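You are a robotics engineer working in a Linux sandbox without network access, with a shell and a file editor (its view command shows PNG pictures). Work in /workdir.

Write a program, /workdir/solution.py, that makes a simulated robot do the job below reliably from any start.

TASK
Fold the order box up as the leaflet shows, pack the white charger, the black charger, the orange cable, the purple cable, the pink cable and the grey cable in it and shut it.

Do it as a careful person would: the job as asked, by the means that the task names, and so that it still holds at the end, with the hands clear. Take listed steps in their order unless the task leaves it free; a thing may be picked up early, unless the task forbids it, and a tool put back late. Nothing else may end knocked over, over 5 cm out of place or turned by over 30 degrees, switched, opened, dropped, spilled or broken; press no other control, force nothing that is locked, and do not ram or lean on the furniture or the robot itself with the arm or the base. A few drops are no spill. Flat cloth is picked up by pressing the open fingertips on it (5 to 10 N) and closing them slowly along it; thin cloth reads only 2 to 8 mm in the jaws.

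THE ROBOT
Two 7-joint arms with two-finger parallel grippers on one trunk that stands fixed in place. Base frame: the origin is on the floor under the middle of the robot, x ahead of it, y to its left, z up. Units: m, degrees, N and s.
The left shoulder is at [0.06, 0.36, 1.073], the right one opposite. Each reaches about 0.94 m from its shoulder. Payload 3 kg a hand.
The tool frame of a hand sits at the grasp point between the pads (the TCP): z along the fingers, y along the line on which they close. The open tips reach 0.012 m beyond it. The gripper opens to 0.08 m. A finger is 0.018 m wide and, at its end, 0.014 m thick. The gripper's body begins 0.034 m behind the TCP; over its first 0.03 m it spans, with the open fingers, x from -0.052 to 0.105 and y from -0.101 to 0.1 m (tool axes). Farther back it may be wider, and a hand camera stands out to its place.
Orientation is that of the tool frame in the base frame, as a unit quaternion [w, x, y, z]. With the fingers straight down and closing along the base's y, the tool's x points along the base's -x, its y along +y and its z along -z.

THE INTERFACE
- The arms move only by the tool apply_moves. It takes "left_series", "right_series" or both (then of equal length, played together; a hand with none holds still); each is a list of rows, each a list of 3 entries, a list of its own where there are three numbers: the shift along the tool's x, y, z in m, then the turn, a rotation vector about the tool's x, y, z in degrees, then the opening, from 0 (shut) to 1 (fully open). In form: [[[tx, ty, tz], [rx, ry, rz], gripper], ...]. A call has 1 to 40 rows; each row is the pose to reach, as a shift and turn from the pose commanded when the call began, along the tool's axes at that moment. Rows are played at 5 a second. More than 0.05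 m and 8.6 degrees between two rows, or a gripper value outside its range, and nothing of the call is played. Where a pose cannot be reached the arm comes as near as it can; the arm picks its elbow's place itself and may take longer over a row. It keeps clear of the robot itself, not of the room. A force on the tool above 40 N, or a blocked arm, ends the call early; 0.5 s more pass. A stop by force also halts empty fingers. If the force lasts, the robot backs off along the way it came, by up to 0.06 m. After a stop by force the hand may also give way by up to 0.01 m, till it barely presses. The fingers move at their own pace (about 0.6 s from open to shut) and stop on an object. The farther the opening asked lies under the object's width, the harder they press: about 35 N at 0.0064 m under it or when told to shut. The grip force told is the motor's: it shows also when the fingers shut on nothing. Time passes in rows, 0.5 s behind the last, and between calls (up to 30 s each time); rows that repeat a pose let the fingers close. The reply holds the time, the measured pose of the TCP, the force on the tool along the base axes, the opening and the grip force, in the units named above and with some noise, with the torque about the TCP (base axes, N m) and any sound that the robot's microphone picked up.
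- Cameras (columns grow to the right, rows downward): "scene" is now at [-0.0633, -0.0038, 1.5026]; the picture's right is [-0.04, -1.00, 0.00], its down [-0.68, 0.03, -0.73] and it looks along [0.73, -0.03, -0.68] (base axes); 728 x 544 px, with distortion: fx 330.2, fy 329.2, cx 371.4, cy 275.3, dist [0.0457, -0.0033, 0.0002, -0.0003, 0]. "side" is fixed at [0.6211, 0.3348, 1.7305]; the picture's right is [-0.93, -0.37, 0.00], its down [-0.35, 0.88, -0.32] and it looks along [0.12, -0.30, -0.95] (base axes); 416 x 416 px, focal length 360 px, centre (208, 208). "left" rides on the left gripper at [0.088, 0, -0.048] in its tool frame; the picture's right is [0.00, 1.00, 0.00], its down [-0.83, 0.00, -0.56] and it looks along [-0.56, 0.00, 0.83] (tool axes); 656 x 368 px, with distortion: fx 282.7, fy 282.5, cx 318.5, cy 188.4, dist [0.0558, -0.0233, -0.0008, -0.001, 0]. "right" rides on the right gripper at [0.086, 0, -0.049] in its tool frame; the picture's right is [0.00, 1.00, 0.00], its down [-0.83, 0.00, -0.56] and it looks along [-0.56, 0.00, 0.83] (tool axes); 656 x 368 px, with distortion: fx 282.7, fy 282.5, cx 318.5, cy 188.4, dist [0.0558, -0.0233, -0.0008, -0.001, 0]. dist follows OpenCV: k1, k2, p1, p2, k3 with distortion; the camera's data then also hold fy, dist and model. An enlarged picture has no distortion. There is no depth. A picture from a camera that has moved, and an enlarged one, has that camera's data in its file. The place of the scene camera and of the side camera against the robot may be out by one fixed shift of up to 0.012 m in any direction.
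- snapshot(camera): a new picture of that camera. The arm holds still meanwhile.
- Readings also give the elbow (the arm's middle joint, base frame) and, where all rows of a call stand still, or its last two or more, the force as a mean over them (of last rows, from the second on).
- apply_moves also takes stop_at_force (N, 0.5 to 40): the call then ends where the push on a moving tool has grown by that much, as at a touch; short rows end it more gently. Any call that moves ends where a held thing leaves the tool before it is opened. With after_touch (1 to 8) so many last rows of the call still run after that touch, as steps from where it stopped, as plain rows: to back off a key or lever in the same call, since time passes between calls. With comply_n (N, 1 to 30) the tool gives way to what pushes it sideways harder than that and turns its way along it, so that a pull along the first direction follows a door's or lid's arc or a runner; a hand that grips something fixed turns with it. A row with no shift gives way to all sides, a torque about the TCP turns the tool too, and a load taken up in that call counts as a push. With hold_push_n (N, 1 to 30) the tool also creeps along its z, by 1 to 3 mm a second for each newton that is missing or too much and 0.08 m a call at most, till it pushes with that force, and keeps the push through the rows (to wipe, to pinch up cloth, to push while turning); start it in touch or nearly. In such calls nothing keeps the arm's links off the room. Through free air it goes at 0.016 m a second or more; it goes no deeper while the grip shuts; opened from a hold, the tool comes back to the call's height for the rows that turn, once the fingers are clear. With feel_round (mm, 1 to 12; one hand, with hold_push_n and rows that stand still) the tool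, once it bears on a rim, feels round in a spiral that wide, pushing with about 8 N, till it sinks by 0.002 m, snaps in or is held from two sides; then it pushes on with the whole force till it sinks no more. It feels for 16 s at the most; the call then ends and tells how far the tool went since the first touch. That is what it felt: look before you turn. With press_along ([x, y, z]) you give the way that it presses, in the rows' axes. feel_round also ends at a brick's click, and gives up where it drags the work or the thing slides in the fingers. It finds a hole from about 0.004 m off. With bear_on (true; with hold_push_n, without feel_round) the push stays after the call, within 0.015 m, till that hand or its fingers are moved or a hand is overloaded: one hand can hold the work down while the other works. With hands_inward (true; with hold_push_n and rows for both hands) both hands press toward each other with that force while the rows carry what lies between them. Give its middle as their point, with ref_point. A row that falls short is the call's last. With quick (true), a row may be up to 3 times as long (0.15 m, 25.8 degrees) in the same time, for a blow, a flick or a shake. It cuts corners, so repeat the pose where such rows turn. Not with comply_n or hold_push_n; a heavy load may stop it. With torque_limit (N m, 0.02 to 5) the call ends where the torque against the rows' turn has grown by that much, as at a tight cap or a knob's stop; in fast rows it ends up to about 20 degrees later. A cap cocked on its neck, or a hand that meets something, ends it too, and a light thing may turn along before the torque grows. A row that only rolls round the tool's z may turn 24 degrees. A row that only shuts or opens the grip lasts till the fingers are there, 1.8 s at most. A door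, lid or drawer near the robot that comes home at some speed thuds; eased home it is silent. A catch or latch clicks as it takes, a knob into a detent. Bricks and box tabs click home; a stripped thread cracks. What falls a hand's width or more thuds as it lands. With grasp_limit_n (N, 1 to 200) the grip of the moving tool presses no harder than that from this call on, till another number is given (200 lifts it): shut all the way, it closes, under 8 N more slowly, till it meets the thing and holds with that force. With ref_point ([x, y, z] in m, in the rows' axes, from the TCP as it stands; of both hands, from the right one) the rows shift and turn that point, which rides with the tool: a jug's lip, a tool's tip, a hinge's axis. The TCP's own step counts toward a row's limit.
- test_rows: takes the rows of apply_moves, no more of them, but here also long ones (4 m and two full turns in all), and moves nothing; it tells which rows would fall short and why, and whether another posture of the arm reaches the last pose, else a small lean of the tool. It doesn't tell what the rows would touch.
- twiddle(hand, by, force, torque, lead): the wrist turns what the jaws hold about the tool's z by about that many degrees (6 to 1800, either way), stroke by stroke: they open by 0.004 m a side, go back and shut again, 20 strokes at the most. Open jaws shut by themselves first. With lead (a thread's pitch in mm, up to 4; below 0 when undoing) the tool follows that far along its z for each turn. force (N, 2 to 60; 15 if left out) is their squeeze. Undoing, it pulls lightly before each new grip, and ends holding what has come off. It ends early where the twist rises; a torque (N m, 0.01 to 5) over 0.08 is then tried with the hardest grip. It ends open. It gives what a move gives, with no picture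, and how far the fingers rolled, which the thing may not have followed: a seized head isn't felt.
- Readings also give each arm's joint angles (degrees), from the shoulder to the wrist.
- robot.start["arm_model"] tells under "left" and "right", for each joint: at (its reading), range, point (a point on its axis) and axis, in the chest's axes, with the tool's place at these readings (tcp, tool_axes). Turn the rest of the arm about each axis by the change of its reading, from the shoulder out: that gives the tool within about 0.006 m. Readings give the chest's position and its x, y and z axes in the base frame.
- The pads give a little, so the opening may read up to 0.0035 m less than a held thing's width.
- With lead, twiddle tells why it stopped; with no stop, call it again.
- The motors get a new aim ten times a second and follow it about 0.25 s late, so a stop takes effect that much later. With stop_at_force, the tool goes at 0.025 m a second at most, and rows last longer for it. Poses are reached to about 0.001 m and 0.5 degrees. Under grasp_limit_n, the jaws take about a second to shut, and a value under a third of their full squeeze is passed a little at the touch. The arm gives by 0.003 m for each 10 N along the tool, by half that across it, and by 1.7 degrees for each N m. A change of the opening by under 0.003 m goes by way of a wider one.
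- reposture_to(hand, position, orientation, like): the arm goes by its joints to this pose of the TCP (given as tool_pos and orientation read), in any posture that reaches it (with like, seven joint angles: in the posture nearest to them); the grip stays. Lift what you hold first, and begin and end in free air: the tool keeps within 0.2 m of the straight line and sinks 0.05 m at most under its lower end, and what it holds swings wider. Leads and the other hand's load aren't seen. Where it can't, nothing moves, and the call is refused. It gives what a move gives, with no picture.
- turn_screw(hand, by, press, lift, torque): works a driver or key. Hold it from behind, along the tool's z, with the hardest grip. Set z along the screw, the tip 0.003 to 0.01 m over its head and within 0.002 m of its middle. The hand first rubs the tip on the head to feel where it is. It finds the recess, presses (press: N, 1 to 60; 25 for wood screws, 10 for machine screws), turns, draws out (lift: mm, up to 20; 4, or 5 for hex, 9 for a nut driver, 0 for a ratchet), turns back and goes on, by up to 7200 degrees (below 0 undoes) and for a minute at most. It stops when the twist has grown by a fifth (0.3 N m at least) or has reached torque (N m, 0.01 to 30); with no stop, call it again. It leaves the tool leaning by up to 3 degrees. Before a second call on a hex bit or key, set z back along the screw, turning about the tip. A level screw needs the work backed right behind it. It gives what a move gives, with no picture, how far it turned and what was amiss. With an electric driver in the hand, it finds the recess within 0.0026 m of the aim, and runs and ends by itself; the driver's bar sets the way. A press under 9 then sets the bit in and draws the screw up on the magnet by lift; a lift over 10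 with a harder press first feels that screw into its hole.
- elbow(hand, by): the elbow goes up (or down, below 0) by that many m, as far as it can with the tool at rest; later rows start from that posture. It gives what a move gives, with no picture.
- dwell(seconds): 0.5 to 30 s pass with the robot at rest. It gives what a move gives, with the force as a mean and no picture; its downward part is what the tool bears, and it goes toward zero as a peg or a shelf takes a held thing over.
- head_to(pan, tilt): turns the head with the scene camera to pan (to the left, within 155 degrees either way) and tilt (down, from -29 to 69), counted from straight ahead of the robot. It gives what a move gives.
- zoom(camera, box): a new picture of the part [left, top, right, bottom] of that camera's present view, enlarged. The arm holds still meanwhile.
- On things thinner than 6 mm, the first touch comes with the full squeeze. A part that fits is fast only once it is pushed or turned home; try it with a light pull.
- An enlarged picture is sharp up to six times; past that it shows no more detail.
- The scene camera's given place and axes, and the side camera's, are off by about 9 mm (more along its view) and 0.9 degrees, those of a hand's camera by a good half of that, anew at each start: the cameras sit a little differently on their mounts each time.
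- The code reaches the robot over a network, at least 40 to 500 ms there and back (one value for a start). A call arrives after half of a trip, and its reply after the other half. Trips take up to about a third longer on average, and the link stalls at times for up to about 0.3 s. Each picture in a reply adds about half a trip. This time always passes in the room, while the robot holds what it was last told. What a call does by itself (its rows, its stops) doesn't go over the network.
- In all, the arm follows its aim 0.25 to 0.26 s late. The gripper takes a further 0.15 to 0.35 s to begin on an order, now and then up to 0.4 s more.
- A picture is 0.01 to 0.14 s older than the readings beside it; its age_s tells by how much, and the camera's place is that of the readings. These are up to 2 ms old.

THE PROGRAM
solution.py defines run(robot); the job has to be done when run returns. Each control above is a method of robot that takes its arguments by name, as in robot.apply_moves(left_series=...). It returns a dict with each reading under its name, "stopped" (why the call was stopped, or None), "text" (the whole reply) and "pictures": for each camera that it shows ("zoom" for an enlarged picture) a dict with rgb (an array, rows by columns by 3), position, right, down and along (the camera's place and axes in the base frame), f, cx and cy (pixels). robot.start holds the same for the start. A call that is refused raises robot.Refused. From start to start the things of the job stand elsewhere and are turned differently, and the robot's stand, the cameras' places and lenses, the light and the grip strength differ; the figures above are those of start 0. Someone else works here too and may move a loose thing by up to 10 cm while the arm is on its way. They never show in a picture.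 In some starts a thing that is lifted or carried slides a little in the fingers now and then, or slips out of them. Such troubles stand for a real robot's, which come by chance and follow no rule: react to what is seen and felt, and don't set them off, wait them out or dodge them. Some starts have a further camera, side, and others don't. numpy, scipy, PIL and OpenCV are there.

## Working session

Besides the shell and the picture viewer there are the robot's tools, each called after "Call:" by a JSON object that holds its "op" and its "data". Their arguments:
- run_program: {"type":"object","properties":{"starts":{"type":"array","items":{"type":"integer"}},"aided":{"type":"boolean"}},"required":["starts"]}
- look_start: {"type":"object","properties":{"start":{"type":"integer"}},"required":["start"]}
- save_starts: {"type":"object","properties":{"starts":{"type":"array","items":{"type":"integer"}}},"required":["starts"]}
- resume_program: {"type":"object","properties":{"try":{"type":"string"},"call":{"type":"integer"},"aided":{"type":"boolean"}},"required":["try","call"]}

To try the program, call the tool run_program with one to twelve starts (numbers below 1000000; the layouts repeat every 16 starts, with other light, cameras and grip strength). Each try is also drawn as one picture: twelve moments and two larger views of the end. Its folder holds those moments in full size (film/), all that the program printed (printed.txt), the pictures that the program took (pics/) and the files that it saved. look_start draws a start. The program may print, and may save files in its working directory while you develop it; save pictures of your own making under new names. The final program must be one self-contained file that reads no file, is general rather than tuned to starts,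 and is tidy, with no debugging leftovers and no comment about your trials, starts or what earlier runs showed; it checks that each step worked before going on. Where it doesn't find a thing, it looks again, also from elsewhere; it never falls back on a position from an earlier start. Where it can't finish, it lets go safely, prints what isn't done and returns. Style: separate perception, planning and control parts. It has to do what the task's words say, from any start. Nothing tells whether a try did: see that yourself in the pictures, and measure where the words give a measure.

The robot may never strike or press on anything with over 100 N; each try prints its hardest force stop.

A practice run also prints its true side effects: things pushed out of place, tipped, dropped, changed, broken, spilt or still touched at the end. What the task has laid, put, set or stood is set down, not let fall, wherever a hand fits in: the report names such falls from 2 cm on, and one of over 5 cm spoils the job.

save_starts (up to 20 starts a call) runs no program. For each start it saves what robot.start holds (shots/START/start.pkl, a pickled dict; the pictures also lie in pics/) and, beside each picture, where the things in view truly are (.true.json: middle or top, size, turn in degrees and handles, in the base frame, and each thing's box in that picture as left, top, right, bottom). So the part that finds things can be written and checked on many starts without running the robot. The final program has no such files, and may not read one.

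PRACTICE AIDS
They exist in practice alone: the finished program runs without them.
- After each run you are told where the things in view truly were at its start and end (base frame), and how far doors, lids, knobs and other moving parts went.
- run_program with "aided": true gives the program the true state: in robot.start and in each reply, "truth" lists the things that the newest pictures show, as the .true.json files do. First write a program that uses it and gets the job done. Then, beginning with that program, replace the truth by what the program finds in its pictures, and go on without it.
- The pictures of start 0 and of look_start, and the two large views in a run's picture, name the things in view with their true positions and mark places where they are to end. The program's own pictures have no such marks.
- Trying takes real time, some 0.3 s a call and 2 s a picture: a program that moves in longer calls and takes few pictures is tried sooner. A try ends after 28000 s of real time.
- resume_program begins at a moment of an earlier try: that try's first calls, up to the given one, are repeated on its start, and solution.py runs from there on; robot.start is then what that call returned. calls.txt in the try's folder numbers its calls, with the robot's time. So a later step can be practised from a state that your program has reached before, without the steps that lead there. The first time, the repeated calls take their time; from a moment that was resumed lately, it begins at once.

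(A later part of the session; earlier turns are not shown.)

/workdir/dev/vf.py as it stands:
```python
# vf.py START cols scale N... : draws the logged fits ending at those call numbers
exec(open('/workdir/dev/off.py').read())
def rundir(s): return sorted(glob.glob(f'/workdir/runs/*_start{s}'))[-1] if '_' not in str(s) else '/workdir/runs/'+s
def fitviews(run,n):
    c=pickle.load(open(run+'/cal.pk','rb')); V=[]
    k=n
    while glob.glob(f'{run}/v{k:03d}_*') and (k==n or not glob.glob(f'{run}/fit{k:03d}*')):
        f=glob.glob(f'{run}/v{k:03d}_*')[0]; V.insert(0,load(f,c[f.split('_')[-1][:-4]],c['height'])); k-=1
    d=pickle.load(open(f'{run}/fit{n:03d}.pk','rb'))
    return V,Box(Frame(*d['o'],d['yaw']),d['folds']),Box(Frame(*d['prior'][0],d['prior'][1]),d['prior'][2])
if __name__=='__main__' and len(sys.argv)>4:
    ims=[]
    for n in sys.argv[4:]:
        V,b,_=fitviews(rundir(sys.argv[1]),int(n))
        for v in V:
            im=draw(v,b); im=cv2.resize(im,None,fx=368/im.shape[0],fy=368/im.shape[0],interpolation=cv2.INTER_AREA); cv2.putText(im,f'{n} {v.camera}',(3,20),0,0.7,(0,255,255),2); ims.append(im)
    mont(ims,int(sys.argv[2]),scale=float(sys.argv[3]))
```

```bash
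cd /workdir && cat src/e_job.py
```

```text
class Workplace:
    """What is known of the things on the table, and the moves that all steps share."""

    PARKED = (-15, -33, -27, 150, -16, 61, -30)    # joint angles
    GOODS_AREA = (540, 1000), (-560, 220)
    WORK_AREA = (470, 1080), (-560, 620)

    def __init__(self, robot):
        self.arms = Arms(robot)
        self.eyes = Eyes(self.arms.call)
        self.box = Box(Frame(700, 100, self.eyes.height), {})
        self.items = {}
        self.table = None

    @property
    def top(self):
        return Frame(0, 0, self.eyes.height)

    def travel(self, level=90.0, **goals):
        self.arms.move(settle=1, **{
            hand: route(hand, self.arms.told[hand], goal, self.eyes.height + level)
            for hand, goal in goals.items()})

    def park(self, *hands):
        goals = {hand: parked(self.top, hand) for hand in hands}
        for hand in hands:
            pose = self.arms.told[hand]
            if pose.R[2, 2] > -0.6:
                back = shifted(pose, -40 * pose.R[:, 2])
                high = shifted(back, Z * max(self.eyes.height + 250 - back.p[2], 0))
                self.arms.move(**{hand: [back, high]})
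                self.arms.reposture(hand, goals[hand], self.PARKED)
        self.travel(level=200, **{hand: goal for hand, goal in goals.items()
                                  if np.linalg.norm(self.arms.told[hand].p - goal.p) > 25})

    def let_go(self):
        """Opens fingers that grip, and draws the hands back from the work."""
        arms = self.arms
        arms.grip(**{hand: min(arms.gap(hand) + 16, FULL_GAP) for hand in HANDS
                     if arms.gap(hand) > arms.told[hand].gap + 1.5})
        arms.move(step=10, grasp_limit_n=200, **{
            hand: [shifted(pose, -60 * pose.R[:, 2])] for hand, pose in arms.told.items()
            if pose.p[2] < self.eyes.height + 240})

    def feel(self, hand, pose, force=8.0):
        """Moves to the pose or to the first touch. Tells how far from the pose that was."""
        try:
            self.arms.move(step=4, settle=1, carrying=True, stop_at_force=force, **{hand: [pose]})
        except Slipped:
            raise
        except Stopped:
            return float(np.linalg.norm(self.arms.pose(hand).p - pose.p))
        return 0.0

    def see_box(self, cameras=HANDS, hinges=(), options=(), reach=14.0):
        """Measures the box's place and the named hinges. `options` are ways it may be folded."""
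        views = [self.eyes.zoom_box(self.box, options) if camera == "scene"
                 else self.eyes.snap(camera) for camera in cameras]
        box = choose_folds(views, self.box, options) if options else self.box
        box, share = fit_box(views, box, reach=reach)
        if hinges:
            for name in hinges:
                box = scan_fold(views, box, name)
            box, share = fit_box(views, box, hinges, reach=10)
        if share < 0.45:
            raise Failed("the box is not where it was, or not as it should be")
        self.box = box
        return views

    def find_box(self, options=()):
        """Looks for the box all over the table."""
        view = self.eyes.zoom_table(*self.WORK_AREA)
        yaws = self.box.frame.yaw + np.arange(-72, 73, 4)
        box, share = max((fit_box([view], search_box(view, self.box.folded(folds), yaws),
                                  height=self.table is None, reach=16)
                          for folds in ({}, *options)), key=lambda fit: fit[1])
        if share < 0.3:
            raise Failed("the box is not to be seen")
        self.box = box
        return view

    def others(self, *names):
        return [item for item in self.items.values() if item.name not in names]

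    def spot_goods(self, view, names, x_range, y_range):
        """Notes where the named items lie, on the table or on the card. Tells which don't show."""
        height, known = self.eyes.height, self.others(*names)
        found = find_items(view, names, height, x_range, y_range, known)
        doubtful = [name for name in names if name not in found or on_card(self.box, found[name][0])]
        known += [item for name, (item, _) in found.items() if name not in doubtful]
        more = find_items(view.on_card(), doubtful, height + CARD, x_range, y_range, known)
        found.update({name: match for name, match in more.items() if on_card(self.box, match[0])})
        self.items.update({name: item for name, (item, _) in found.items()})
        return [name for name in names if name not in found]

    def look_into_box(self, names):
        """Measures the box and what is in it. Tells which of the named items don't show there."""
        self.travel(right=looking_into(self.box.frame))
        view = self.see_box(["right", "scene"])[0].on_card()
        found = find_items(view, names, self.eyes.height + CARD, *around(self.box.frame.xy, 95),
                           self.others(*names))
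        inside = {name: item for name, (item, _) in found.items() if self.box.holds(item.xy)}
        self.items.update(inside)
        return [name for name in names if name not in inside]

    def find_goods(self, names):
        """Looks for the items from afar, then in the box, then from near by all over the table."""
        self.park(*HANDS)
        view = self.eyes.zoom_table(*self.GOODS_AREA)
        missing = self.spot_goods(view, list(names), *self.GOODS_AREA)
        if missing and self.box.angle("front") > 45:
            missing = self.look_into_box(missing)
        for xy in np.array(list(product((640, 850), (-400, -240, -80, 80))), float):
            if missing:
                self.travel(right=looking(self.top, "right", xy, bearing("right", xy), 260, 40, 750))
                near = self.eyes.snap("right")
                for shift in product((-80, 0, 80), (-40, 40)):
                    missing = self.spot_goods(near, missing, *around(xy + shift, 42))
        for name in missing:
            self.items.pop(name, None)
        return view

    def survey(self):
        """Finds everything, and measures the table and the cameras against the flat blank."""
        self.park(*HANDS)
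        scene = self.find_box()
        first, views = self.box.frame, []
        for hand, side in SIDE.items():
            for yaw, y in ((-10, 150), (50, 60), (110, 40)):
                spot = first.to_base([0, side * y, 0])
                self.travel(**{hand: looking(self.top, hand, spot, -side * yaw, 190, 60, 750)})
                views.append(self.eyes.snap(hand))
            if hand == "left":
                self.measure_table()
            self.park(hand)
        for view in views:
            self.eyes.balance(view)
        box, _ = fit_box(views, Box(Frame(*first.xy, self.eyes.height, first.yaw), {}), reach=40)
        for reach in (18, 10):
            box, share = fit_box(views, box, cameras=HANDS, reach=reach)
        if share < 0.75:
            raise Failed("the blank could not be measured")
        self.box = box
        error = scene.axes @ (box.frame.origin - first.origin)
        scene.mount_at(scene.mount + np.r_[error, 0, 0, 0])
        self.eyes.adopt(views + [scene])
        fit_box([scene, self.eyes.zoom_box(box)], box, cameras=("scene",), place=False, reach=10)
        self.eyes.adopt([scene])
        self.table = Table([scene, self.find_goods(GOODS)], box, self.items.values())

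    def measure_table(self):
        frame = self.box.frame
        spot = looking(self.top, "left", frame.to_base([0, 40, 0]), -45, 0, 0, 740)._replace(gap=0)
        spot = shifted(spot, Z * (frame.origin[2] - self.eyes.height))
        self.travel(left=shifted(spot, 55 * Z))
        if not self.feel("left", shifted(spot, -90 * Z), force=4):
            raise Failed("the table was not felt")
        self.arms.move(left=[shifted(self.arms.told["left"], -3 * Z)], settle=2)
        self.eyes.height = self.arms.pose("left").p[2] - TIP - CARD


class Packer:
    """Moves the chargers and the cables."""

    def __init__(self, place):
        self.place, self.arms, self.eyes = place, place.arms, place.eyes
        self.packed = set()
        self.moves = Counter()
        self.held = None

    def loose(self):
        return [name for name in GOODS if name not in self.packed]

    def grasp_for(self, name, upright=False):
        place = self.place
        if name not in place.items:
            raise Failed(f"the {name} is not to be seen")
        return plan_grasp(place.items[name], place.table,
                          as_things(place.others(name)) + footprint(place.box), upright)

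    def aim(self, name, upright):
        """Looks at the item from near by, with the hand that is to take it."""
        place, looked = self.place, None
        for _ in range(4):
            grasp = self.grasp_for(name, upright)
            if grasp is None:
                return None
            hand, xy = grasp.hand, place.items[name].xy
            if looked and looked[0] == hand and np.linalg.norm(xy - looked[1]) < 20:
                break
            place.park(*(other for other in HANDS if other != hand))
            if place.box.holds(xy) and hand == "right":
                missing = place.look_into_box([name])
            else:
                place.travel(**{hand: looking_at_item(place.top, grasp)})
                missing = place.spot_goods(self.eyes.snap(hand), [name], *around(xy, 40))
            if missing:
                raise Failed(f"the {name} is not where it was")
            looked = hand, xy
        return grasp

    def pick(self, grasp):
        arms, hand, name = self.arms, grasp.hand, grasp.item.name
        above = carry_route(hand, grasp.pose, grasp.pose, self.place.box)[0]
        ready, here = above._replace(gap=grasp.pose.gap), arms.told[hand]
        arms.move(**{hand: route(hand, here, ready._replace(p=here.p), 0)
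                     + [shifted(ready, 30 * Z), ready]})
        if self.place.feel(hand, grasp.pose) > 5:
            raise Failed(f"the fingers met something above the {name}")
        self.held = grasp
        arms.grip(**{hand: 0})
        arms.move(carrying=True, step=12, **{hand: [above]})
        if arms.gap(hand) < 12:
            raise Failed(f"the {name} is not in the fingers")

    def bring(self, hand, pose):
        """Carries what is held there and lowers it till it stands. Tells how early that was."""
        path = carry_route(hand, self.arms.told[hand], pose, self.place.box)
        self.arms.move(carrying=True, step=28, **{hand: path})
        early = self.place.feel(hand, shifted(pose._replace(gap=0), -Z), force=5)
        if self.arms.gap(hand) < 3:
            raise Slipped("the fingers are empty")
        return early

    def release(self, hand, gap):
        self.arms.grip(**{hand: min(max(gap, self.arms.gap(hand) + 5), FULL_GAP)})
        self.held = None
        here = self.arms.told[hand]
        self.arms.move(step=15, **{hand: [shifted(here, -70 * here.R[:, 2])]})

    def put_back(self):
        """Sets what is still held down where it was taken."""
        grasp = self.held
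        if grasp and self.arms.gap(grasp.hand) > 3:
            self.bring(grasp.hand, grasp.pose)
            self.release(grasp.hand, grasp.pose.gap)
        self.held = None

    def put_aside(self, name, taken):
        place, grasp = self.place, self.aim(name, upright=False)
        if grasp is None:
            raise Failed(f"the {name} cannot be grasped")
        goal = plan_spot(grasp, place.table, as_things(place.others(name)) + taken)
        if goal is not None:
            self.pick(grasp)
            pose = carried(grasp, goal)
            if self.bring(grasp.hand, pose) > 12:
                raise Failed(f"something lies where the {name} was to go")
            self.release(grasp.hand, pose.gap)
            place.items[name] = goal
        self.moves[name] += 1

    def next_stray(self, taken):
        """The nearest item that is in the way of the folding, or awkward to take later."""
        items = sorted(self.place.items.values(),
                       key=lambda item: np.linalg.norm(item.xy - SHOULDERS["right"][:2]))
        for item in items:
            if (self.moves[item.name] < 3 and self.grasp_for(item.name)
                    and (in_the_way(item, taken) or not self.grasp_for(item.name, upright=True))):
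                return item.name
        return None

    def make_room(self):
        taken = swept(self.place.box, folding_place(self.place.table))
        while name := self.next_stray(taken):
            self.put_aside(name, taken)

    def room_made(self):
        self.place.find_goods(GOODS)
        return not self.next_stray(swept(self.place.box, folding_place(self.place.table)))

    def free(self, name):
        """Brings the item, or else its nearest neighbour, to where it can be taken."""
        place = self.place
        xy = place.items[name].xy
        near = sorted((item for item in place.others(*self.packed) if self.grasp_for(item.name)),
                      key=lambda item: np.linalg.norm(item.xy - xy))
        if not near or np.linalg.norm(near[0].xy - xy) > 90:
            raise Failed(f"the {name} cannot be grasped")
        self.put_aside(near[0].name, footprint(place.box))

    def pack(self, name):
        """An item that has dropped into the box is set right, where the fingers fit round it."""
        place = self.place
        slot = plan_slot(place.box.frame, GOODS[name], place.others(*self.loose()))
        inside = name in place.items and place.box.holds(place.items[name].xy)
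        if slot.between is not None and not inside:
            path = spreading(place.box.frame, slot)
            place.travel(level=75, right=path[0])
            if place.feel("right", path[1]) < 5:
                self.arms.move(right=path[2:])
        for _ in range(4):
            grasp = self.aim(name, upright=True)
            if grasp or inside:
                break
            self.free(name)
        if grasp:
            self.pick(grasp)
            if self.arms.gap("right") > grasp.width + 4:
                raise Failed(f"the {name} is held askew")
            item, pose = in_slot(place.box.frame, slot, grasp)
            if self.bring("right", pose) > 12:
                raise Failed(f"there is no room for the {name}")
            self.release("right", pose.gap)
            place.items[name] = item
        elif not inside:
            raise Failed(f"the {name} cannot be grasped")
        self.packed.add(name)

    def pack_next(self):
        self.pack(self.loose()[0])

    def packed_up_to(self, name):
        """What has been packed and does not show in the box is looked for on the table."""
        place, names = self.place, list(GOODS)
        unseen = place.look_into_box(sorted(self.packed))
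        if unseen:
            place.park(*HANDS)
            view = self.eyes.zoom_table(*place.GOODS_AREA)
            hidden = place.spot_goods(view, unseen, *place.GOODS_AREA)
            self.packed -= {other for other in unseen
                            if other not in hidden and not place.box.holds(place.items[other].xy)}
< truncated lines 323-341 >
... AT_FLAP = (-30, 40, 20, 145, 91, 76, -100)
    AT_WING = {"left": (-45, 35, 35, 135, 60, 80, -30), "right": (-4, 31, 8, 139, 92, 85, -32)}
    AT_LID = {"left": (-50, 35, 35, 135, 48, 80, -100), "right": (0, 33, 19, 154, 126, 85, -120)}
    ON_TOP = (-15, 16, 43, 125, -36, 22, -54)

    def __init__(self, place):
        self.place, self.arms = place, place.arms
        self.tabs_home = False
        self.front_presses = 0

    @property
    def box(self):
        return self.place.box

    @property
    def frame(self):
        return self.place.box.frame

    def expect(self, folds, frame=None):
        self.place.box = Box(frame or self.frame, self.box.folds).folded(folds)

    def holds(self, hand, layers=1):
        return abs(self.arms.gap(hand) - layers * CARD) < 1.8

    def level(self, hand, pose, like):
        """Brings a hand that points down into the level posture, above the pose."""
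        if self.arms.told[hand].R[2, 2] < -0.6:
            self.arms.reposture(hand, pose._replace(p=np.r_[pose.p[:2], max(
                pose.p[2] + 100, self.frame.origin[2] + 150)]), like)

    def slide_blank(self):
        """Slides the blank to where both hands reach all of it."""
        place, arms, goal = self.place, self.arms, folding_place(self.place.table)
        place.travel(**at_ends(self.frame, 110, 8))
        place.see_box()
        start = self.frame
        arms.move(step=25, **together([at_ends(start, 12, 8)]))
        arms.move(step=4, settle=2, **together(
            [at_ends(start, OVER_TABLE, out) for out in (8, 8, 2, 0, -2)]))
        arms.move(step=10, swing=2.5, settle=1, **together(
            [at_ends(start.blend(goal, share), OVER_TABLE, -2) for share in np.linspace(0, 1, 9)]))
        self.expect({}, goal)
        arms.move(step=3, **together([at_ends(goal, 1, 4), at_ends(goal, 8, 8)]))

    def blank_in_place(self):
        self.place.travel(**at_ends(self.frame, 110, 8))
        self.place.see_box(reach=30)
        return self.frame.near(folding_place(self.place.table), 12, 4)

    def look_from_ends(self, hinges=(), options=()):
        self.place.travel(level=80, **{hand: pressing(self.frame, hand, 100) for hand in HANDS})
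        self.place.see_box(hinges=hinges, options=options, reach=25)

    def raise_sides(self):
        place, arms, frame = self.place, self.arms, self.frame
        for hand, holder in (("right", "left"), ("left", "right")):
            hinge = ("side", SIDE[hand])
            if self.box.angle(hinge) > 58:
                continue
            path = raise_side(frame, hand, self.box.angle(hinge))
            place.travel(level=70, **{hand: path[0], holder: on_base(frame, holder, 70)})
            arms.move(step=20, **{hand: path[1:2], holder: [on_base(frame, holder, 12)]})
            arms.move(step=4, settle=1, **{holder: [on_base(frame, holder, -9)]})
            arms.move(step=9, **{hand: path[2:11]})
            arms.move(step=9, **{hand: path[11:]})
            arms.move(step=4, **{holder: [on_base(frame, holder, 8)]})
            self.expect({hinge: 75, **{("ear", SIDE[hand], sy): -3 for sy in SIGNS}})

    def sides_stand(self):
        self.look_from_ends(self.SIDES)
        return min(map(self.box.angle, self.SIDES)) > 58

    def fold_ears(self, sy):
        arms, frame = self.arms, self.frame
        holder, hand = HANDS[::-sy]
        arms.move(step=25, **{holder: [pressing(frame, holder, 12)]})
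        arms.move(step=4, settle=1, **{holder: [pressing(frame, holder, -2.5)]})
        for sx in SIGNS:
            if self.box.angle(("ear", sx, sy)) <= 75:
                path = fold_ear(frame, sx, sy)
                arms.move(settle=1, **{hand: path[:1]})
                arms.move(step=9, swing=8.4, **{hand: path[1:]})
                self.expect({("ear", sx, sy): 91})
        arms.move(step=4, **{holder: [pressing(frame, holder, 8)]})

    def ears_in(self, sy):
        ears = [("ear", sx, sy) for sx in SIGNS]
        self.look_from_ends(self.SIDES + ears)
        return min(map(self.box.angle, ears)) > 75

    def fold_front(self):
        arms, frame, clicks = self.arms, self.frame, self.arms.clicks
        hold = bridge(frame)
        arms.move(left=hold[:2], right=[behind_front(frame, -197, z, -5) for z in (70, 40)])
        arms.move(step=3, settle=2, left=hold[2:])
        if self.box.angle("rim") < 20:
            arms.move(step=15, right=[behind_front(frame, -197, 12, -5)])
            arms.move(step=3, settle=2, right=[behind_front(frame, -196, ON_TABLE, -5)])
            arms.move(right=crease_rim(frame))
            arms.move(step=12, right=[behind_front(frame, -150, 75, 25),
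                                      behind_front(frame, -195, 70, 0, 30)])
        arms.move(step=20, settle=1, right=[behind_front(frame, -195, 12, 0, 30)])
        arms.move(step=6, right=roll_front(frame))
        arms.move(left=[hold[0], frame.down(0, 130, 70, -90, FULL_GAP, about_x=-25)])
        arms.move(step=4, settle=2, right=[astride_front(frame, -67, -89, 27),
                                           astride_front(frame, -65, -89, 18)])
        arms.move(step=4, settle=5, right=[frame.down(0, -82, 18)])
        if self.holds("right", layers=3):
            arms.grip(right=0, settle=4, grasp_limit_n=9)
            for z in (6, -2, -5, -7, -9, -11):
                if arms.clicks < clicks + 2:
                    arms.move(step=4, settle=2, right=[frame.down(0, -82, z)])
            self.front_presses += 1
            self.tabs_home = arms.clicks >= clicks + 2 or self.front_presses > 1
        arms.grip(right=24, grasp_limit_n=200)
        arms.move(step=10, right=[frame.down(0, -83, z, gap=24) for z in (18, 80)])

    def front_locked(self):
        self.look_from_ends(options=self.FRONTS)
        return self.tabs_home and self.box.angle("front") > 80

    def hold_tray(self):
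        """Grips the front wall, and brings the box to the place for packing."""
        place, arms, goal = self.place, self.arms, packing_place(self.place.table)
        start = self.frame
        place.park("left")
        place.travel(level=75, right=holding_front(start, 30, 75))
        arms.move(step=12, settle=1, right=[holding_front(start, 30)])
        arms.grip(right=0, settle=4)
        if not self.holds("right", layers=3):
            raise Failed("the front wall is not in the fingers")
        arms.move(step=15, swing=4, settle=2, right=[
            holding_front(start.blend(goal, share), 0, 23) for share in np.linspace(0.1, 1, 10)])
        self.expect({}, goal)
        place.see_box(["scene"])

    def leave_tray(self):
        self.arms.grip(right=30)
        self.arms.move(right=[holding_front(self.frame, 30, 90),
                              self.frame.down(-200, -20, 200, gap=60)])

    def keep_in_place(self):
        if not self.frame.near(packing_place(self.place.table), 25, 7):
            self.hold_tray()
            self.leave_tray()

    def crease_lid(self):
        self.hold_tray()
        arms, frame = self.arms, self.frame
        back, lid, flap = map(self.box.angle, ("back", "lid", "flap"))
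        ready = at_flap(frame, back, lid, flap, 50, 50)
        self.level("left", ready, self.AT_FLAP)
        arms.move(step=25, settle=1, left=[ready, at_flap(frame, back, lid, flap, 50)])
        arms.grip(left=0, settle=4)
        if not self.holds("left"):
            raise Failed("the flap is not in the fingers")
        self.expect({"flap": 25})
        arms.move(left=crease_back_and_flap(frame, back, flap))
        if self.holds("left"):
            self.expect({"back": 27, "lid": 4, "flap": 58})
        arms.move(left=[at_flap(frame, 48, 1, 63, 24)] * 4 + [at_flap(frame, 48, 1, 63, 24, 110)])
        self.leave_tray()

    def lid_creased(self):
        self.place.see_box(["scene"], ["back"])
        return self.box.angle("flap") > 45

    def crease_wings(self):
        self.keep_in_place()
        arms, box = self.arms, self.box
        for hand in HANDS:
            self.level(hand, at_wing(box, hand, 0, 60, 100), self.AT_WING[hand])
        aside = arms.told["left"]._replace(p=box.frame.to_base([230, 230, 180]))
        arms.move(settle=1, left=[aside, at_wing(box, "left", 0, 60, 60)],
                  right=[at_wing(box, "right", 0, 60, 60)])
        self.place.see_box(self.ALL_CAMERAS, ["back"])
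        box = self.box
        angles = {hand: box.angle(("wing", side)) for hand, side in SIDE.items()}
        arms.move(step=25, settle=1, **{hand: [at_wing(box, hand, angle, 60, out) for out in (60, 0)]
                                        for hand, angle in angles.items()})
        arms.grip(left=0, right=0, settle=4)
        if not all(map(self.holds, HANDS)):
            raise Failed("the wings are not in the fingers")
        for hand, angle in angles.items():
            arms.move(step=30, **{hand: crease_wing(box, hand, angle) + leave_wing(box, hand)})
            self.expect({("wing", SIDE[hand]): 51})

    def wings_creased(self):
        self.place.park(*HANDS)
        self.place.see_box(["scene"], ["back"] + self.WINGS)
        return min(map(self.box.angle, self.WINGS)) > 35

    def swing_lid(self):
        place, arms = self.place, self.arms
        place.park(*HANDS)
        place.see_box(["scene"], ["back"])
        if self.box.angle("back") + self.box.angle("lid") < 100:
            self.keep_in_place()
        ready = clamping(self.frame, [(self.box.angle("back"), self.box.angle("lid"), 200, 0, 22)])
        for hand in HANDS:
            self.level(hand, ready[hand][0], self.AT_LID[hand])
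        arms.move(settle=1, **ready)
        place.see_box(self.ALL_CAMERAS, ["back", "lid"] + self.WINGS)
        frame, back, lid = self.frame, self.box.angle("back"), self.box.angle("lid")
        arms.move(step=25, **clamping(frame, [(back, lid, 125, 0, 14)]))
        arms.move(step=5, settle=3, **clamping(frame, [
            (back, lid, 103, 0, 14), (back, lid, 88, 0, 22), (back, lid, 84, 0, 22)]))
        arms.move(step=12, settle=3, **swing_lid(self.box))
        self.expect(self.LIDS[0], frame.moved(0, -39))
        arms.move(step=10, **clamping(frame, [(90, 68, x, -40, 22) for x in (95, 120)]))
        arms.move(settle=1, **{hand: [Pose(frame.to_base([200 * side, 0, 250]), arms.told[hand].R, 0)]
                               for hand, side in SIDE.items()})

    def wings_inside(self):
        self.place.see_box(self.ALL_CAMERAS, ["lid"] + self.WINGS, self.LIDS)
        return self.box.angle("back") > 80 and min(map(self.box.angle, self.WINGS)) > 72

    def tuck_flap(self):
        place, arms, frame = self.place, self.arms, self.frame
        aside = shifted(against_flap(frame, 24, 35, 30), -90 * frame.R[:, 0])
        self.expect(both("wing", 87))
        arms.reposture("left", on_top(frame, 23, 10, 170), self.ON_TOP)
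        self.level("right", aside, self.AT_LID["right"])
        arms.move(settle=3, left=[on_top(frame, 23, 40, 80)], right=[aside])
        place.see_box(self.ALL_CAMERAS, ["lid"])
        frame = self.frame
        arms.move(step=25, left=[on_top(frame, 23, 6, 40), on_top(frame, 23, 6, 10)],
                  right=[against_flap(frame, 24, 35, 30), against_flap(frame, 24, 35, 10)])
        arms.move(step=4, settle=2, left=[on_top(frame, 21, 1)])
        arms.move(step=4, settle=2,
                  right=[against_flap(frame, 24 - a / 25, a) for a in range(35, 101, 5)])
        for slope in (18, 15, 12):
            arms.move(step=3, settle=2, left=[on_top(frame, slope, 0, -6)],
                      right=[against_flap(frame, slope, 100, -1)])
        arms.move(step=12, right=[against_flap(frame, 12, 90, 25)])
        arms.move(right=[aside])
        short = place.feel("left", on_top(frame, 0, -1, -8), force=20)
        if short < 8:
            self.expect({"lid": 90, "flap": 90})
        arms.move(step=25, left=[on_top(frame, 0, 5, 10 + short), on_top(frame, 0, 30, 100)])

    def shut(self):
        self.place.park(*HANDS)
        self.place.see_box(["scene"], ["lid"])
        return self.box.angle("lid") > 84


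Step = namedtuple("Step", "title act worked folds", defaults=[()])


class Job:
    """Takes the steps in their order, and goes on only when a step is seen to have worked."""

    TRIES = 6

    def __init__(self, robot):
        self.place = place = Workplace(robot)
        self.packer, self.folder = packer, folder = Packer(place), Folder(place)
        self.steps = [
            Step("find the things", place.survey, lambda: place.table is not None),
            Step("make room", packer.make_room, packer.room_made),
            Step("lay out the blank", folder.slide_blank, folder.blank_in_place),
            Step("raise the sides", folder.raise_sides, folder.sides_stand),
            *[Step(f"fold in the {end} ears", partial(folder.fold_ears, sy),
                   partial(folder.ears_in, sy)) for end, sy in (("front", -1), ("back", 1))],
            Step("fold the front wall", folder.fold_front, folder.front_locked, folder.FRONTS),
            Step("crease the back wall and the flap", folder.crease_lid, folder.lid_creased),
            Step("crease the lid's wings", folder.crease_wings, folder.wings_creased),
            *[Step(f"pack the {name}", packer.pack_next, partial(packer.packed_up_to, name))
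              for name in GOODS],
            Step("swing the lid over", folder.swing_lid, folder.wings_inside, folder.LIDS),
            Step("tuck in the flap", folder.tuck_flap, folder.shut)]

    def withdraw(self):
        """Sets down what is held, and takes the hands away."""
        with suppress(Slipped):
            self.packer.put_back()
        self.place.let_go()
        self.place.park(*HANDS)

    def recover(self, step):
        self.withdraw()
        if self.place.table is not None:
            self.place.find_box(step.folds)
            self.place.find_goods(self.packer.loose())

    def attempt(self, step):
        upset = False
        for _ in range(self.TRIES):
            try:
                if upset:
                    self.recover(step)
                    if step.worked():
                        return True
                step.act()
                if step.worked():
                    return True
                upset = False
                print(f"Not done yet: {step.title}.")
            except Failed as trouble:
                upset = True
                print(f"Trouble while trying to {step.title}: {trouble}.")
        return False

    def run(self):
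        while self.steps and self.attempt(self.steps[0]):
            del self.steps[0]
        if not self.steps:
            print("The box is folded, packed and shut.")
            return
        for _ in range(3):
            with suppress(Failed):
                self.withdraw()
                break
        print("Not done: " + "; ".join(step.title for step in self.steps) + ".")


def run(robot):
    Job(robot).run()
```

```bash
cd /workdir && cat src/c1_goods.py; cat dev/t9.py; cat dev/mk
```

```text
# ======================================================================================
# Planning: reach, routes and grasps
# ======================================================================================

SHOULDERS = {"left": np.array([60.0, 360.0, 1073.0]), "right": np.array([60.0, -360.0, 1073.0])}
SIDE = {"left": 1, "right": -1}
CARRY = 32.0          # how high the goods are carried over the table
OVER_WALL = 62.0      # and over the walls of the box
GRASP_Z = 5.0         # how high the finger tips are at a grasp
STORE_Y = -225.0      # to the right of this the goods are out of the way of the folding

Grasp = namedtuple("Grasp", "hand pose item width")


def bearing(hand, xy):
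    return heading(np.asarray(xy)[:2] - SHOULDERS[hand][:2])


def twist(hand, pose):
    """How far the wrist is turned from the middle of its range, for a hand that points down."""
    return wrap(heading(-pose.R[:, 0]) - bearing(hand, pose.p) + 45 * SIDE[hand])


def reaches(hand, pose):
    along = pose.R[:, 2]
    span = pose.p - 207 * along - SHOULDERS[hand]
    aside = np.linalg.norm(span - (span @ along) * along)
    return np.hypot(aside - 88, span @ along) < 712 and abs(twist(hand, pose)) < 152


def route(hand, start, goal, level):
    """Up to the level, across and down, turning the wrist the way that it can turn."""
    up, over = (shifted(pose, Z * max(level + TIP - pose.p[2], 0)) for pose in (start, goal))
    up = up._replace(p=np.r_[up.p[:2], max(up.p[2], min(over.p[2], up.p[2] + 60))])
    swing = (twist(hand, goal) + bearing(hand, goal.p)
             - twist(hand, start) - bearing(hand, start.p))
    halfway = between(up, over, 0.5)
    if abs(swing) > 120:
        halfway = halfway._replace(R=turn(Z, swing / 2) @ start.R)
    return [up, halfway, over, goal]


def parked(table, hand):
    return table.down(330, 620 * SIDE[hand], 300, gap=FULL_GAP)


def looking(table, hand, xy, yaw, z, ahead, radius=770.0):
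    """A pose from which the hand's camera sees that place, `ahead` of the fingers."""
    shoulder = SHOULDERS[hand][:2]
    span = xy[:2] - ahead * towards(yaw) - shoulder
    span *= min(1.0, radius / np.linalg.norm(span))
    return table.down(*(shoulder + span), z, yaw, FULL_GAP)


def looking_at_item(table, grasp):
    """Sees the item at a slant, clear of the hand's shadow, and near to its grasp."""
    xy, straight = grasp.item.xy, bearing(grasp.hand, grasp.item.xy)
    yaw = straight + np.clip(wrap(heading(-grasp.pose.R[:, 0]) - straight), -45, 45)
    if np.linalg.norm(xy - SHOULDERS[grasp.hand][:2]) > 800:
        yaw = straight
    return looking(table, grasp.hand, xy, yaw, 150, 75, radius=790.0)


def distances(points, outline):
    """How far the points lie outside the convex hull of the outline, at the least."""
    hull = cv2.convexHull(np.asarray(outline, np.float32))[:, 0].astype(float)
    edges = np.roll(hull, -1, axis=0) - hull
    normals = np.c_[edges[:, 1], -edges[:, 0]] / np.linalg.norm(edges, axis=1, keepdims=True)
    return np.max(points[:, :2] @ normals.T - np.sum(hull * normals, 1), axis=1)


def apart(a, b):
    return min(distances(a, b).min(), distances(b, a).min())


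def hand_points(pose):
    """Points on the fingers, the body and the camera of a hand."""
    fingers = [(x, s * (pose.gap / 2 + out * (FINGER_THICK + back / 8)), back)
               for x in (-FINGER_HALF, 0, FINGER_HALF) for s in SIGNS for out in (0, 1)
               for back in (0, 10, 20)]
    roots = [(x, s * (pose.gap / 2 + 28), back)
             for x in (-10, 10) for s in SIGNS for back in (25, 40)]
    body = [(x, y, back) for x in (-31, 31) for y in range(-100, 101, 25) for back in (47, 110)]
    camera = [(x, y, 57) for x in (70, 105) for y in (-25, 25)]
    points = np.array(fingers + roots + body + camera)
    return pose.p + (points * [1, 1, -1] + Z * TIP) @ pose.R.T


def leeway(pose, table, things):
    """How much room the hand has. `things` are outlines, each with its height."""
    points = table.frame.from_base(hand_points(pose))
    room = min(np.min(table.clearance(points) + 0.25 * points[:, 2]) - 4, 2 * points[:, 2].min())
    for outline, height in things:
        if height > GRASP_Z:
            room = min(room, np.maximum(distances(points, outline), points[:, 2] - height).min())
    return room


def as_things(items):
    return [(item.outline(), item.kind.height) for item in items]


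def grasp_options(item, table, upright):
    """Ways to grasp the item, each with its cost. Upright ones will do for packing.

    To reach farther the hand may lean, and the closing jaws may turn and pull the item.
    """
    kind = item.kind
    turns = (product(["right"], (0, 180), [0]) if upright
             else product(HANDS, (0, 90, 180, 270), (0, -22, 22)))
    for hand, quarter, skew in turns:
        yaw, lengthwise = item.yaw + quarter + skew, quarter % 180 > 0
        off = yaw - bearing(hand, item.xy)
        ahead, aside = np.sign(cos(off)), -np.sign(sin(off))
        cost = 70 * (hand == "left") + 0.8 * abs(skew) + 0.03 * abs(wrap(off))
        middle, width = item.xy, kind.width
        leans = [(0, 0, CARD), *product(range(0, 41, 5), (0, 6, 12), [0])]
        slides = (0, -4, 4, -9, 9)
        jaws = [(width + 22, 0), (width + 10, 0), (width + 34, 5), (width + 46, 14)]
        if upright:
            leans, slides, jaws = leans[:2], [0], jaws[:2]
        elif lengthwise and skew:
            continue
        elif lengthwise:
            middle = item.place([PRONGS / 2 * bool(kind.prongs), 0])
            width = kind.length + PRONGS * bool(kind.prongs)
            cost, slides, jaws = cost + (70 if kind.prongs else 25), [0], [(FULL_GAP, 0)]
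        for (lean, roll, rise), slide, (gap, pull) in product(leans, slides, jaws):
            z = (GRASP_Z + rise + (gap / 2 + FINGER_THICK) * sin(roll)
                 + FINGER_HALF * sin(lean) / 2)
            if z + width / 2 * sin(roll) < kind.height - 6:
                shift = -aside * pull * towards(yaw + 90)
                spot = (*(middle + shift + slide * towards(yaw)), yaw)
                extra = lean + 3 * (roll + rise) + abs(slide) + pull + 4 * (gap < width + 11)
                yield (cost + extra, hand,
                       partial(leaning, table, spot, z, gap, roll * aside, -lean * ahead),
                       Item(item.name, item.xy + shift, item.yaw + skew), width)


def leaning(table, spot, z, gap, roll, lean):
    return table.frame.moved(*spot).down(0, 0, z, 0, gap, roll, lean)


def plan_grasp(item, table, things, upright=False):
    """The best grasp of the item, or None."""
    best, chosen = np.inf, None
    for cost, hand, make_pose, held, width in sorted(grasp_options(item, table, upright),
                                                    key=lambda option: option[0]):
        if cost >= best:
            break
        pose = make_pose()
        room = leeway(pose, table, things) if reaches(hand, pose) else -1
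        if room > 0 and cost + 6 * max(5 - room, 0) < best:
            best, chosen = cost + 6 * max(5 - room, 0), Grasp(hand, pose, held, width)
    return chosen


def carried(grasp, goal):
    """The pose of the hand that has brought the grasped item to the goal."""
    R = turn(Z, goal.yaw - grasp.item.yaw)
    return Pose(np.r_[goal.xy, 0] + R @ (grasp.pose.p - np.r_[grasp.item.xy, 0]),
                R @ grasp.pose.R, min(grasp.width + 14, FULL_GAP))


def plan_spot(grasp, table, things):
    """A free place for the grasped item from which it can be packed, or None."""
    item, options = grasp.item, []
    for x, y, more in product(np.arange(table.edge + 50, 800, 14), np.arange(-500, 0, 12),
                              (0, -25, 25, -50, 50)):
        xy = np.array([x, y], float)
        goal = Item(item.name, xy, item.yaw + more + bearing(grasp.hand, xy)
                    - bearing(grasp.hand, item.xy))
        outside = y + 20 + 20 * abs(sin(goal.yaw)) > STORE_Y - 8
        options.append((np.linalg.norm(xy - item.xy) + 0.3 * abs(more) + 1000 * outside, goal))
    for _, goal in sorted(options, key=lambda option: option[0]):
        outline, pose = goal.outline(), carried(grasp, goal)
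        if (outline[:, 0].min() > table.edge + 25 and table.clearance(outline).min() > 20
                and reaches(grasp.hand, pose)
                and np.linalg.norm(goal.xy - SHOULDERS["right"][:2]) < 770
                and all(apart(outline, other) > 24 for other, _ in things)
                and leeway(pose, table, things) > 4 and plan_grasp(goal, table, things, True)):
            return goal
    return None


def footprint(box):
    """The box as outlines with heights."""
    placed = box.placements()
    corners = [raised(PANELS[name].outline, CARD) @ placed[name][0].T + placed[name][1]
               for name in PANELS]
    square = 2.0 * np.array(list(product(SIGNS, SIGNS)))
    return [((c[:, None, :2] + square).reshape(-1, 2), c[:, 2].max() - box.frame.origin[2])
            for c in corners]


def on_card(box, item):
    return any(distances(item.xy[None], outline)[0] < 10
               for outline, height in footprint(box) if height < 2 * CARD)


def swept(box, goal):
    """What the box passes over on its way to the goal."""
    steps = [footprint(box._replace(frame=box.frame.blend(goal, share)))
             for share in np.linspace(0, 1, 5)]
    return [(np.concatenate([outline for outline, _ in panel]), panel[0][1])
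            for panel in zip(*steps)]


def carry_route(hand, start, goal, box):
    """To above the goal: low over the table, and higher only over the walls of the box."""
    halfway = route(hand, start, goal, 0)[1]
    count = int(max(np.linalg.norm(halfway.p - start.p) / 20,
                    np.linalg.norm(turn_vector(start.R.T @ halfway.R)) / 7.5)) + 2
    poses = [between(a, b, share) for a, b in ((start, halfway), (halfway, goal))
             for share in np.linspace(0, 1, count)[:-1]] + [goal, goal]
    points = np.array([pose.p for pose in poses])
    walls = [outline for outline, height in footprint(box) if height > 20]
    away = distances(points, np.concatenate(walls)) if walls else np.inf
    points[:, 2] = goal.p[2] + np.interp(away, (50, 100), (OVER_WALL, CARRY))
    return [pose._replace(p=point, gap=0) for pose, point in zip(poses, points)]


def in_the_way(item, taken):
    outline = item.outline()
    return outline[:, 1].max() > STORE_Y or min(apart(outline, other) for other, _ in taken) < 8


ROWS = (-32, 42)    # the goods lie in two rows of three
Slot = namedtuple("Slot", "x y between")


def plan_slot(frame, kind, packed):
    """Where the next item goes: a row is filled from both ends, and then in the middle."""
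    rows = [[], []]
    for item in packed:
        x, y, _ = frame.from_base([*item.xy, 0])
        rows[int(y > np.mean(ROWS))].append((x, y, item.kind.width / 2))
    row, y = min(zip(rows, ROWS), key=lambda pair: len(pair[0]))
    if len(row) < 2:
        end = 51 - kind.width / 2
        return Slot(-end if row and row[0][0] > 0 else end, y, None)
    (x0, y0, half0), (x1, y1, half1) = min(row), max(row)
    x = float(np.clip((x0 + half0 + x1 - half1) / 2, -25, 25))
    return Slot(x, y, (y0 + y1) / 2)


def in_slot(frame, slot, grasp):
    """Where the grasped item is to lie in the box, and the hand's pose for that."""
    yaw = frame.yaw - 90 + grasp.item.yaw - heading(-grasp.pose.R[:, 0])
    y = slot.y - PRONGS / 2 * sin(yaw - frame.yaw) * bool(grasp.item.kind.prongs)
    return (Item(grasp.item.name, frame.to_base([slot.x, y, 0])[:2], yaw),
            frame.down(slot.x, y, GRASP_Z + CARD, -90, grasp.width + 5))


def spreading(frame, slot):
    """Shut fingers go down between two items, and push them apart as they open."""
    gaps = (0, 12, 20, 28, 36, 44, 52, 58, 58, 58, 58, 50, 50)
    return [frame.down(slot.x, slot.between, z, -90, gap)
            for z, gap in [(45, 0), *product([9], gaps)]]


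def looking_into(frame):
    return frame.down(0, 10, 165, -90, FULL_GAP)


exec(open('/workdir/dev/vf.py').read().split("if __name__")[0])
def titem(d,n):
    t=d['truth'][n]; return Item(n,np.array(t['centre'][:2])*1000-8.5*towards(t['yaw'])*(GOODS[n] is CHARGER),t['yaw'])
ims=[]
for s in (25,27):
    run=f'/workdir/runs/059_start{s}'; c=pickle.load(open(run+'/cal.pk','rb'))
    fs=[f for f in sorted(glob.glob(run+'/v*right.pkl')) if pickle.load(open(f,'rb'))['where'][0].startswith('look_into')]
    v=load(fs[-1],c['right'],c['height']).on_card()
    for n in ('black charger',):
        it=titem(v.d,n); P=Plan(*around(it.xy,56.5),1.0); T=details(tones(P.of(v,v.colour,755))*v.ground.weight,1)
        p,w=paint(it,v.slant(it.xy,755),1.0,v.ground); print(p.shape,T.shape)
        ims+=[np.clip(128+300*np.hstack(cv2.split(x*w[...,None])),0,255).astype(np.uint8) for x in (T,p)]
mont(ims,2,scale=1.5)
#!/usr/bin/env python3
# mk [final] [x=extra] [from=RUN:CALL] [stop=title]
import sys,glob,os,base64,zlib,subprocess
os.chdir('/workdir'); o=dict(a.split('=',1) if '=' in a else (a,1) for a in sys.argv[1:])
s=''.join(open(f).read() for f in sorted(glob.glob('src/*.py')))
if 'final' not in o:
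    s+=open('dev/dbg.py').read()
    if 'from' in o:
        r,c=o['from'].split(':'); s+='STATE=%r\n'%base64.b64encode(zlib.compress(open(f'runs/{r}/st{int(c):03d}.pk','rb').read()))
    if 'stop' in o: s+='STOP=%r\n'%o['stop']
    if 'x' in o: s+=open(f"dev/{o['x']}.py").read()
open('solution.py','w').write(s); compile(s,'solution.py','exec')
subprocess.run('python3 -m pyflakes solution.py 2>/dev/null | grep -v redefinition | head',shell=True)
```

```bash
cd /workdir && sed -n 318,345p src/e_job.py; cat src/a_geometry.py src/b1_model.py
```

```text
            place.park(*HANDS)
            view = self.eyes.zoom_table(*place.GOODS_AREA)
            hidden = place.spot_goods(view, unseen, *place.GOODS_AREA)
            self.packed -= {other for other in unseen
                            if other not in hidden and not place.box.holds(place.items[other].xy)}
        return self.packed.issuperset(names[:names.index(name) + 1])


class Folder:
    """Folds the box. Each step goes on from the folds as they were last seen."""

    SIDES = [("side", sx) for sx in SIGNS]
    WINGS = [("wing", sx) for sx in SIGNS]
    ALL_CAMERAS = (*HANDS, "scene")
    FRONTS = [{"front": 90, "rim": 80, "inner": 100, **both("side", 89)},
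              {"front": 50, "rim": 40, "inner": 35, **both("side", 76)},
              {"front": 0, "rim": 30, "inner": 3, **both("side", 76)},
              {"front": 0, "rim": 0, "inner": 0, **both("side", 76)}]
    LIDS = [{"back": 90, "lid": 66, **both("wing", 87)},
            {"back": 50, "lid": 35, **both("wing", 52)},
            {"back": 28, "lid": 4, **both("wing", 52)}]

    # Postures in which the joints have room for the whole of a fold.
    AT_FLAP = (-30, 40, 20, 145, 91, 76, -100)
    AT_WING = {"left": (-45, 35, 35, 135, 60, 80, -30), "right": (-4, 31, 8, 139, 92, 85, -32)}
    AT_LID = {"left": (-50, 35, 35, 135, 48, 80, -100), "right": (0, 33, 19, 154, 126, 85, -120)}
    ON_TOP = (-15, 16, 43, 125, -36, 22, -54)

"""Folds the order box, packs the chargers and the cables and shuts it.

Lengths are in mm and angles in degrees. Heights called z are counted from the table
top. The box frame sits under the middle of the box's base, with y towards the lid.
"""
import re
from collections import Counter, namedtuple
from contextlib import suppress
from copy import copy
from functools import partial
from itertools import product

import cv2
import numpy as np
from scipy.spatial.transform import Rotation

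# ======================================================================================
# Geometry
# ======================================================================================

HANDS = ("left", "right")
X, Y, Z = np.eye(3)
FINGERS_DOWN = np.diag([-1.0, 1.0, -1.0])
TIP = 12.2            # from the TCP to the finger tips
FINGER_HALF = 8.6     # half the width of a finger
FINGER_THICK = 13.3
FULL_GAP = 80.0

Pose = namedtuple("Pose", "p R gap")


class Failed(Exception):
    """A step did not work."""


def sin(degrees):
    return np.sin(np.radians(degrees))


def cos(degrees):
    return np.cos(np.radians(degrees))


def heading(v):
    return float(np.degrees(np.arctan2(v[1], v[0])))


def towards(degrees):
    return np.array([cos(degrees), sin(degrees)])


def wrap(degrees, period=360.0):
    return (degrees + period / 2) % period - period / 2


def unit(v):
    return np.asarray(v, float) / np.linalg.norm(v)


def turn(axis, degrees):
    x, y, z = unit(axis)
    k = np.array([[0, -z, y], [z, 0, -x], [-y, x, 0]])
    return np.eye(3) + sin(degrees) * k + (1 - cos(degrees)) * k @ k


def turn_vector(R):
    return np.degrees(Rotation.from_matrix(R).as_rotvec())


def between(a, b, share):
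    swing = Rotation.from_rotvec(np.radians(turn_vector(a.R.T @ b.R)) * share)
    return Pose(a.p + (b.p - a.p) * share, a.R @ swing.as_matrix(),
                a.gap + (b.gap - a.gap) * share)


def shifted(pose, shift):
    return pose._replace(p=pose.p + shift)


def around(xy, reach):
    return [(value - reach, value + reach) for value in xy]


class Frame:
    """A level frame that lies on the table."""

    def __init__(self, x, y, height, yaw=0.0):
        self.origin = np.array([x, y, height], float)
        self.xy = self.origin[:2]
        self.yaw = float(yaw)
        self.R = turn(Z, yaw)

    def to_base(self, points):
        return self.origin + np.asarray(points, float) @ self.R.T

    def from_base(self, points):
        return (np.asarray(points, float) - self.origin) @ self.R

    def moved(self, x=0.0, y=0.0, yaw=0.0):
        return Frame(*self.to_base([x, y, 0]), self.yaw + yaw)

    def blend(self, other, share):
        return Frame(*(self.origin + (other.origin - self.origin) * share),
                     self.yaw + wrap(other.yaw - self.yaw) * share)

    def near(self, other, distance, angle):
        return (np.linalg.norm(self.xy - other.xy) <= distance
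                and abs(wrap(self.yaw - other.yaw)) <= angle)

    def down(self, x, y, z, yaw=0.0, gap=0.0, about_x=0.0, about_y=0.0, edge=(0, 0)):
        """Pose of a hand that points down, leaning about the frame's x and y axes.

        The point of the tips that lies `edge` beside their middle is put at (x, y, z).
        At yaw 0 the fingers close along y and the camera is on the side of -x.
        """
        lean = turn(X, about_x) @ turn(Y, about_y)
        tcp = np.array([x, y, z]) + lean @ [-edge[0], -edge[1], TIP]
        return Pose(self.to_base(tcp), self.R @ lean @ turn(Z, yaw) @ FINGERS_DOWN, gap)

    def aimed(self, tips, along, camera_side, gap):
        """Pose of a hand whose fingers end at `tips` and point `along`."""
        z = unit(along)
        x = unit(camera_side - z * (z @ camera_side))
        return Pose(self.to_base(tips - z * TIP),
                    self.R @ np.stack([x, np.cross(z, x), z], axis=1), gap)


# ======================================================================================
# The things of the job
# ======================================================================================

CARD = 3.0
WALL = 50.0
HALF_X, HALF_Y = 91.5, 86.5
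EAR_Y = 83.3
FRONT_EDGE = -191.4
LID_LENGTH, LID_HALF = 163.5, 87.0
FLAP_LENGTH = 42.0
SIGNS = (-1, 1)

Panel = namedtuple("Panel", "parent hinge outward outline")


def make_panels():
    """The panels of the flat blank, each after the one it hangs on."""
    panels = {}

    def add(name, parent, outward, outline):
        points = np.array(outline, float)
        hinge = np.r_[points[0], CARD / 2]
        if cv2.contourArea(points.astype(np.float32), oriented=True) < 0:
            points = points[::-1]
        panels[name] = Panel(parent, hinge, outward, points)

    def strip(half, start, end):
        return [(-half, start), (half, start), (half, end), (-half, end)]

    add("base", None, Y, strip(HALF_X, -HALF_Y, HALF_Y))
    add("front", "base", -Y, strip(93, -HALF_Y, -137))
    add("rim", "front", -Y, strip(89, -137, -144))
    add("inner", "rim", -Y, [(-89, -144), (89, -144), (86.6, FRONT_EDGE), (-86.6, FRONT_EDGE)])
    add("back", "base", Y, strip(HALF_X, HALF_Y, 136.5))
    add("lid", "back", Y, strip(LID_HALF, 136.5, 300))
    add("flap", "lid", Y, [(-82, 300), (82, 300), (77.5, 323), (70, 341.2), (-70, 341.2),
                           (-77.5, 323)])
    for sx in SIGNS:
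        add(("tab", sx), "inner", -Y, np.add(strip(17.5, FRONT_EDGE, -194.5), (sx * 49.5, 0)))
        add(("side", sx), "base", sx * X, np.multiply(
            [(HALF_X, -EAR_Y), (141.5, -EAR_Y), (141.5, EAR_Y), (HALF_X, EAR_Y)], (sx, 1)))
        add(("wing", sx), "lid", sx * X, np.multiply(
            [(LID_HALF, 142), (103, 149), (118.5, 167.7), (129, 190), (129, 276.2),
             (LID_HALF, 292.4)], (sx, 1)))
        for sy in SIGNS:
            end = 141.8 - 1.3 * sy
            add(("ear", sx, sy), ("side", sx), sy * Y, np.multiply(
                [(94, EAR_Y), (139.6, EAR_Y), (139.6, end - 18.5), (129.5, end), (94, end)],
                (sx, sy)))
    return panels


PANELS = make_panels()


class Box(namedtuple("Box", "frame folds")):
    """Where the box is, and by how much each panel is folded up."""

    def angle(self, name):
        return self.folds.get(name, 0.0)

    def holds(self, xy):
        """Tells which of the points lie well within the base."""
        return abs((xy - self.frame.xy) @ self.frame.R[:2, :2]).max(axis=-1) < HALF_Y - 8

    def folded(self, folds):
        return Box(self.frame, {**self.folds, **folds})

    def placements(self):
        """For each panel the turn and the shift from the flat blank to the base frame."""
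        placed = {None: (self.frame.R, self.frame.origin)}
        for name, panel in PANELS.items():
            R, t = placed[panel.parent]
            if self.folds.get(name):
                fold = turn(np.cross(panel.outward, Z), self.folds[name])
                R, t = R @ fold, R @ (panel.hinge - fold @ panel.hinge) + t
            placed[name] = (R, t)
        return placed


def both(kind, angle):
    return {(kind, sx): angle for sx in SIGNS}


def oval(length, width, squareness, middle=(0, 0)):
    circle = towards(np.arange(7.5, 360, 15)).T
    return np.sign(circle) * abs(circle) ** (2 / squareness) * [length / 2, width / 2] + middle


PRONGS = 17.0
Kind = namedtuple("Kind", "length width height body prongs")
CHARGER = Kind(40.0, 34.0, 24.0, oval(40, 34, 14), [oval(18, 3.5, 8, (28, 9.5 * s)) for s in SIGNS])
CABLE = Kind(66.0, 27.0, 18.0, oval(66, 26, 2.6), [])
BAND = oval(21, 27.5, 20)
GOODS = {"white charger": CHARGER, "black charger": CHARGER, "orange cable": CABLE,
         "purple cable": CABLE, "pink cable": CABLE, "grey cable": CABLE}


class Item(namedtuple("Item", "name xy yaw")):
    """A charger or a cable: the middle of its body, and where its prongs point."""

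    @property
    def kind(self):
        return GOODS[self.name]

    def place(self, points):
        return self.xy + np.asarray(points) @ turn(Z, self.yaw)[:2, :2].T

    def outline(self):
        return self.place(np.concatenate([self.kind.body, *self.kind.prongs]))
```

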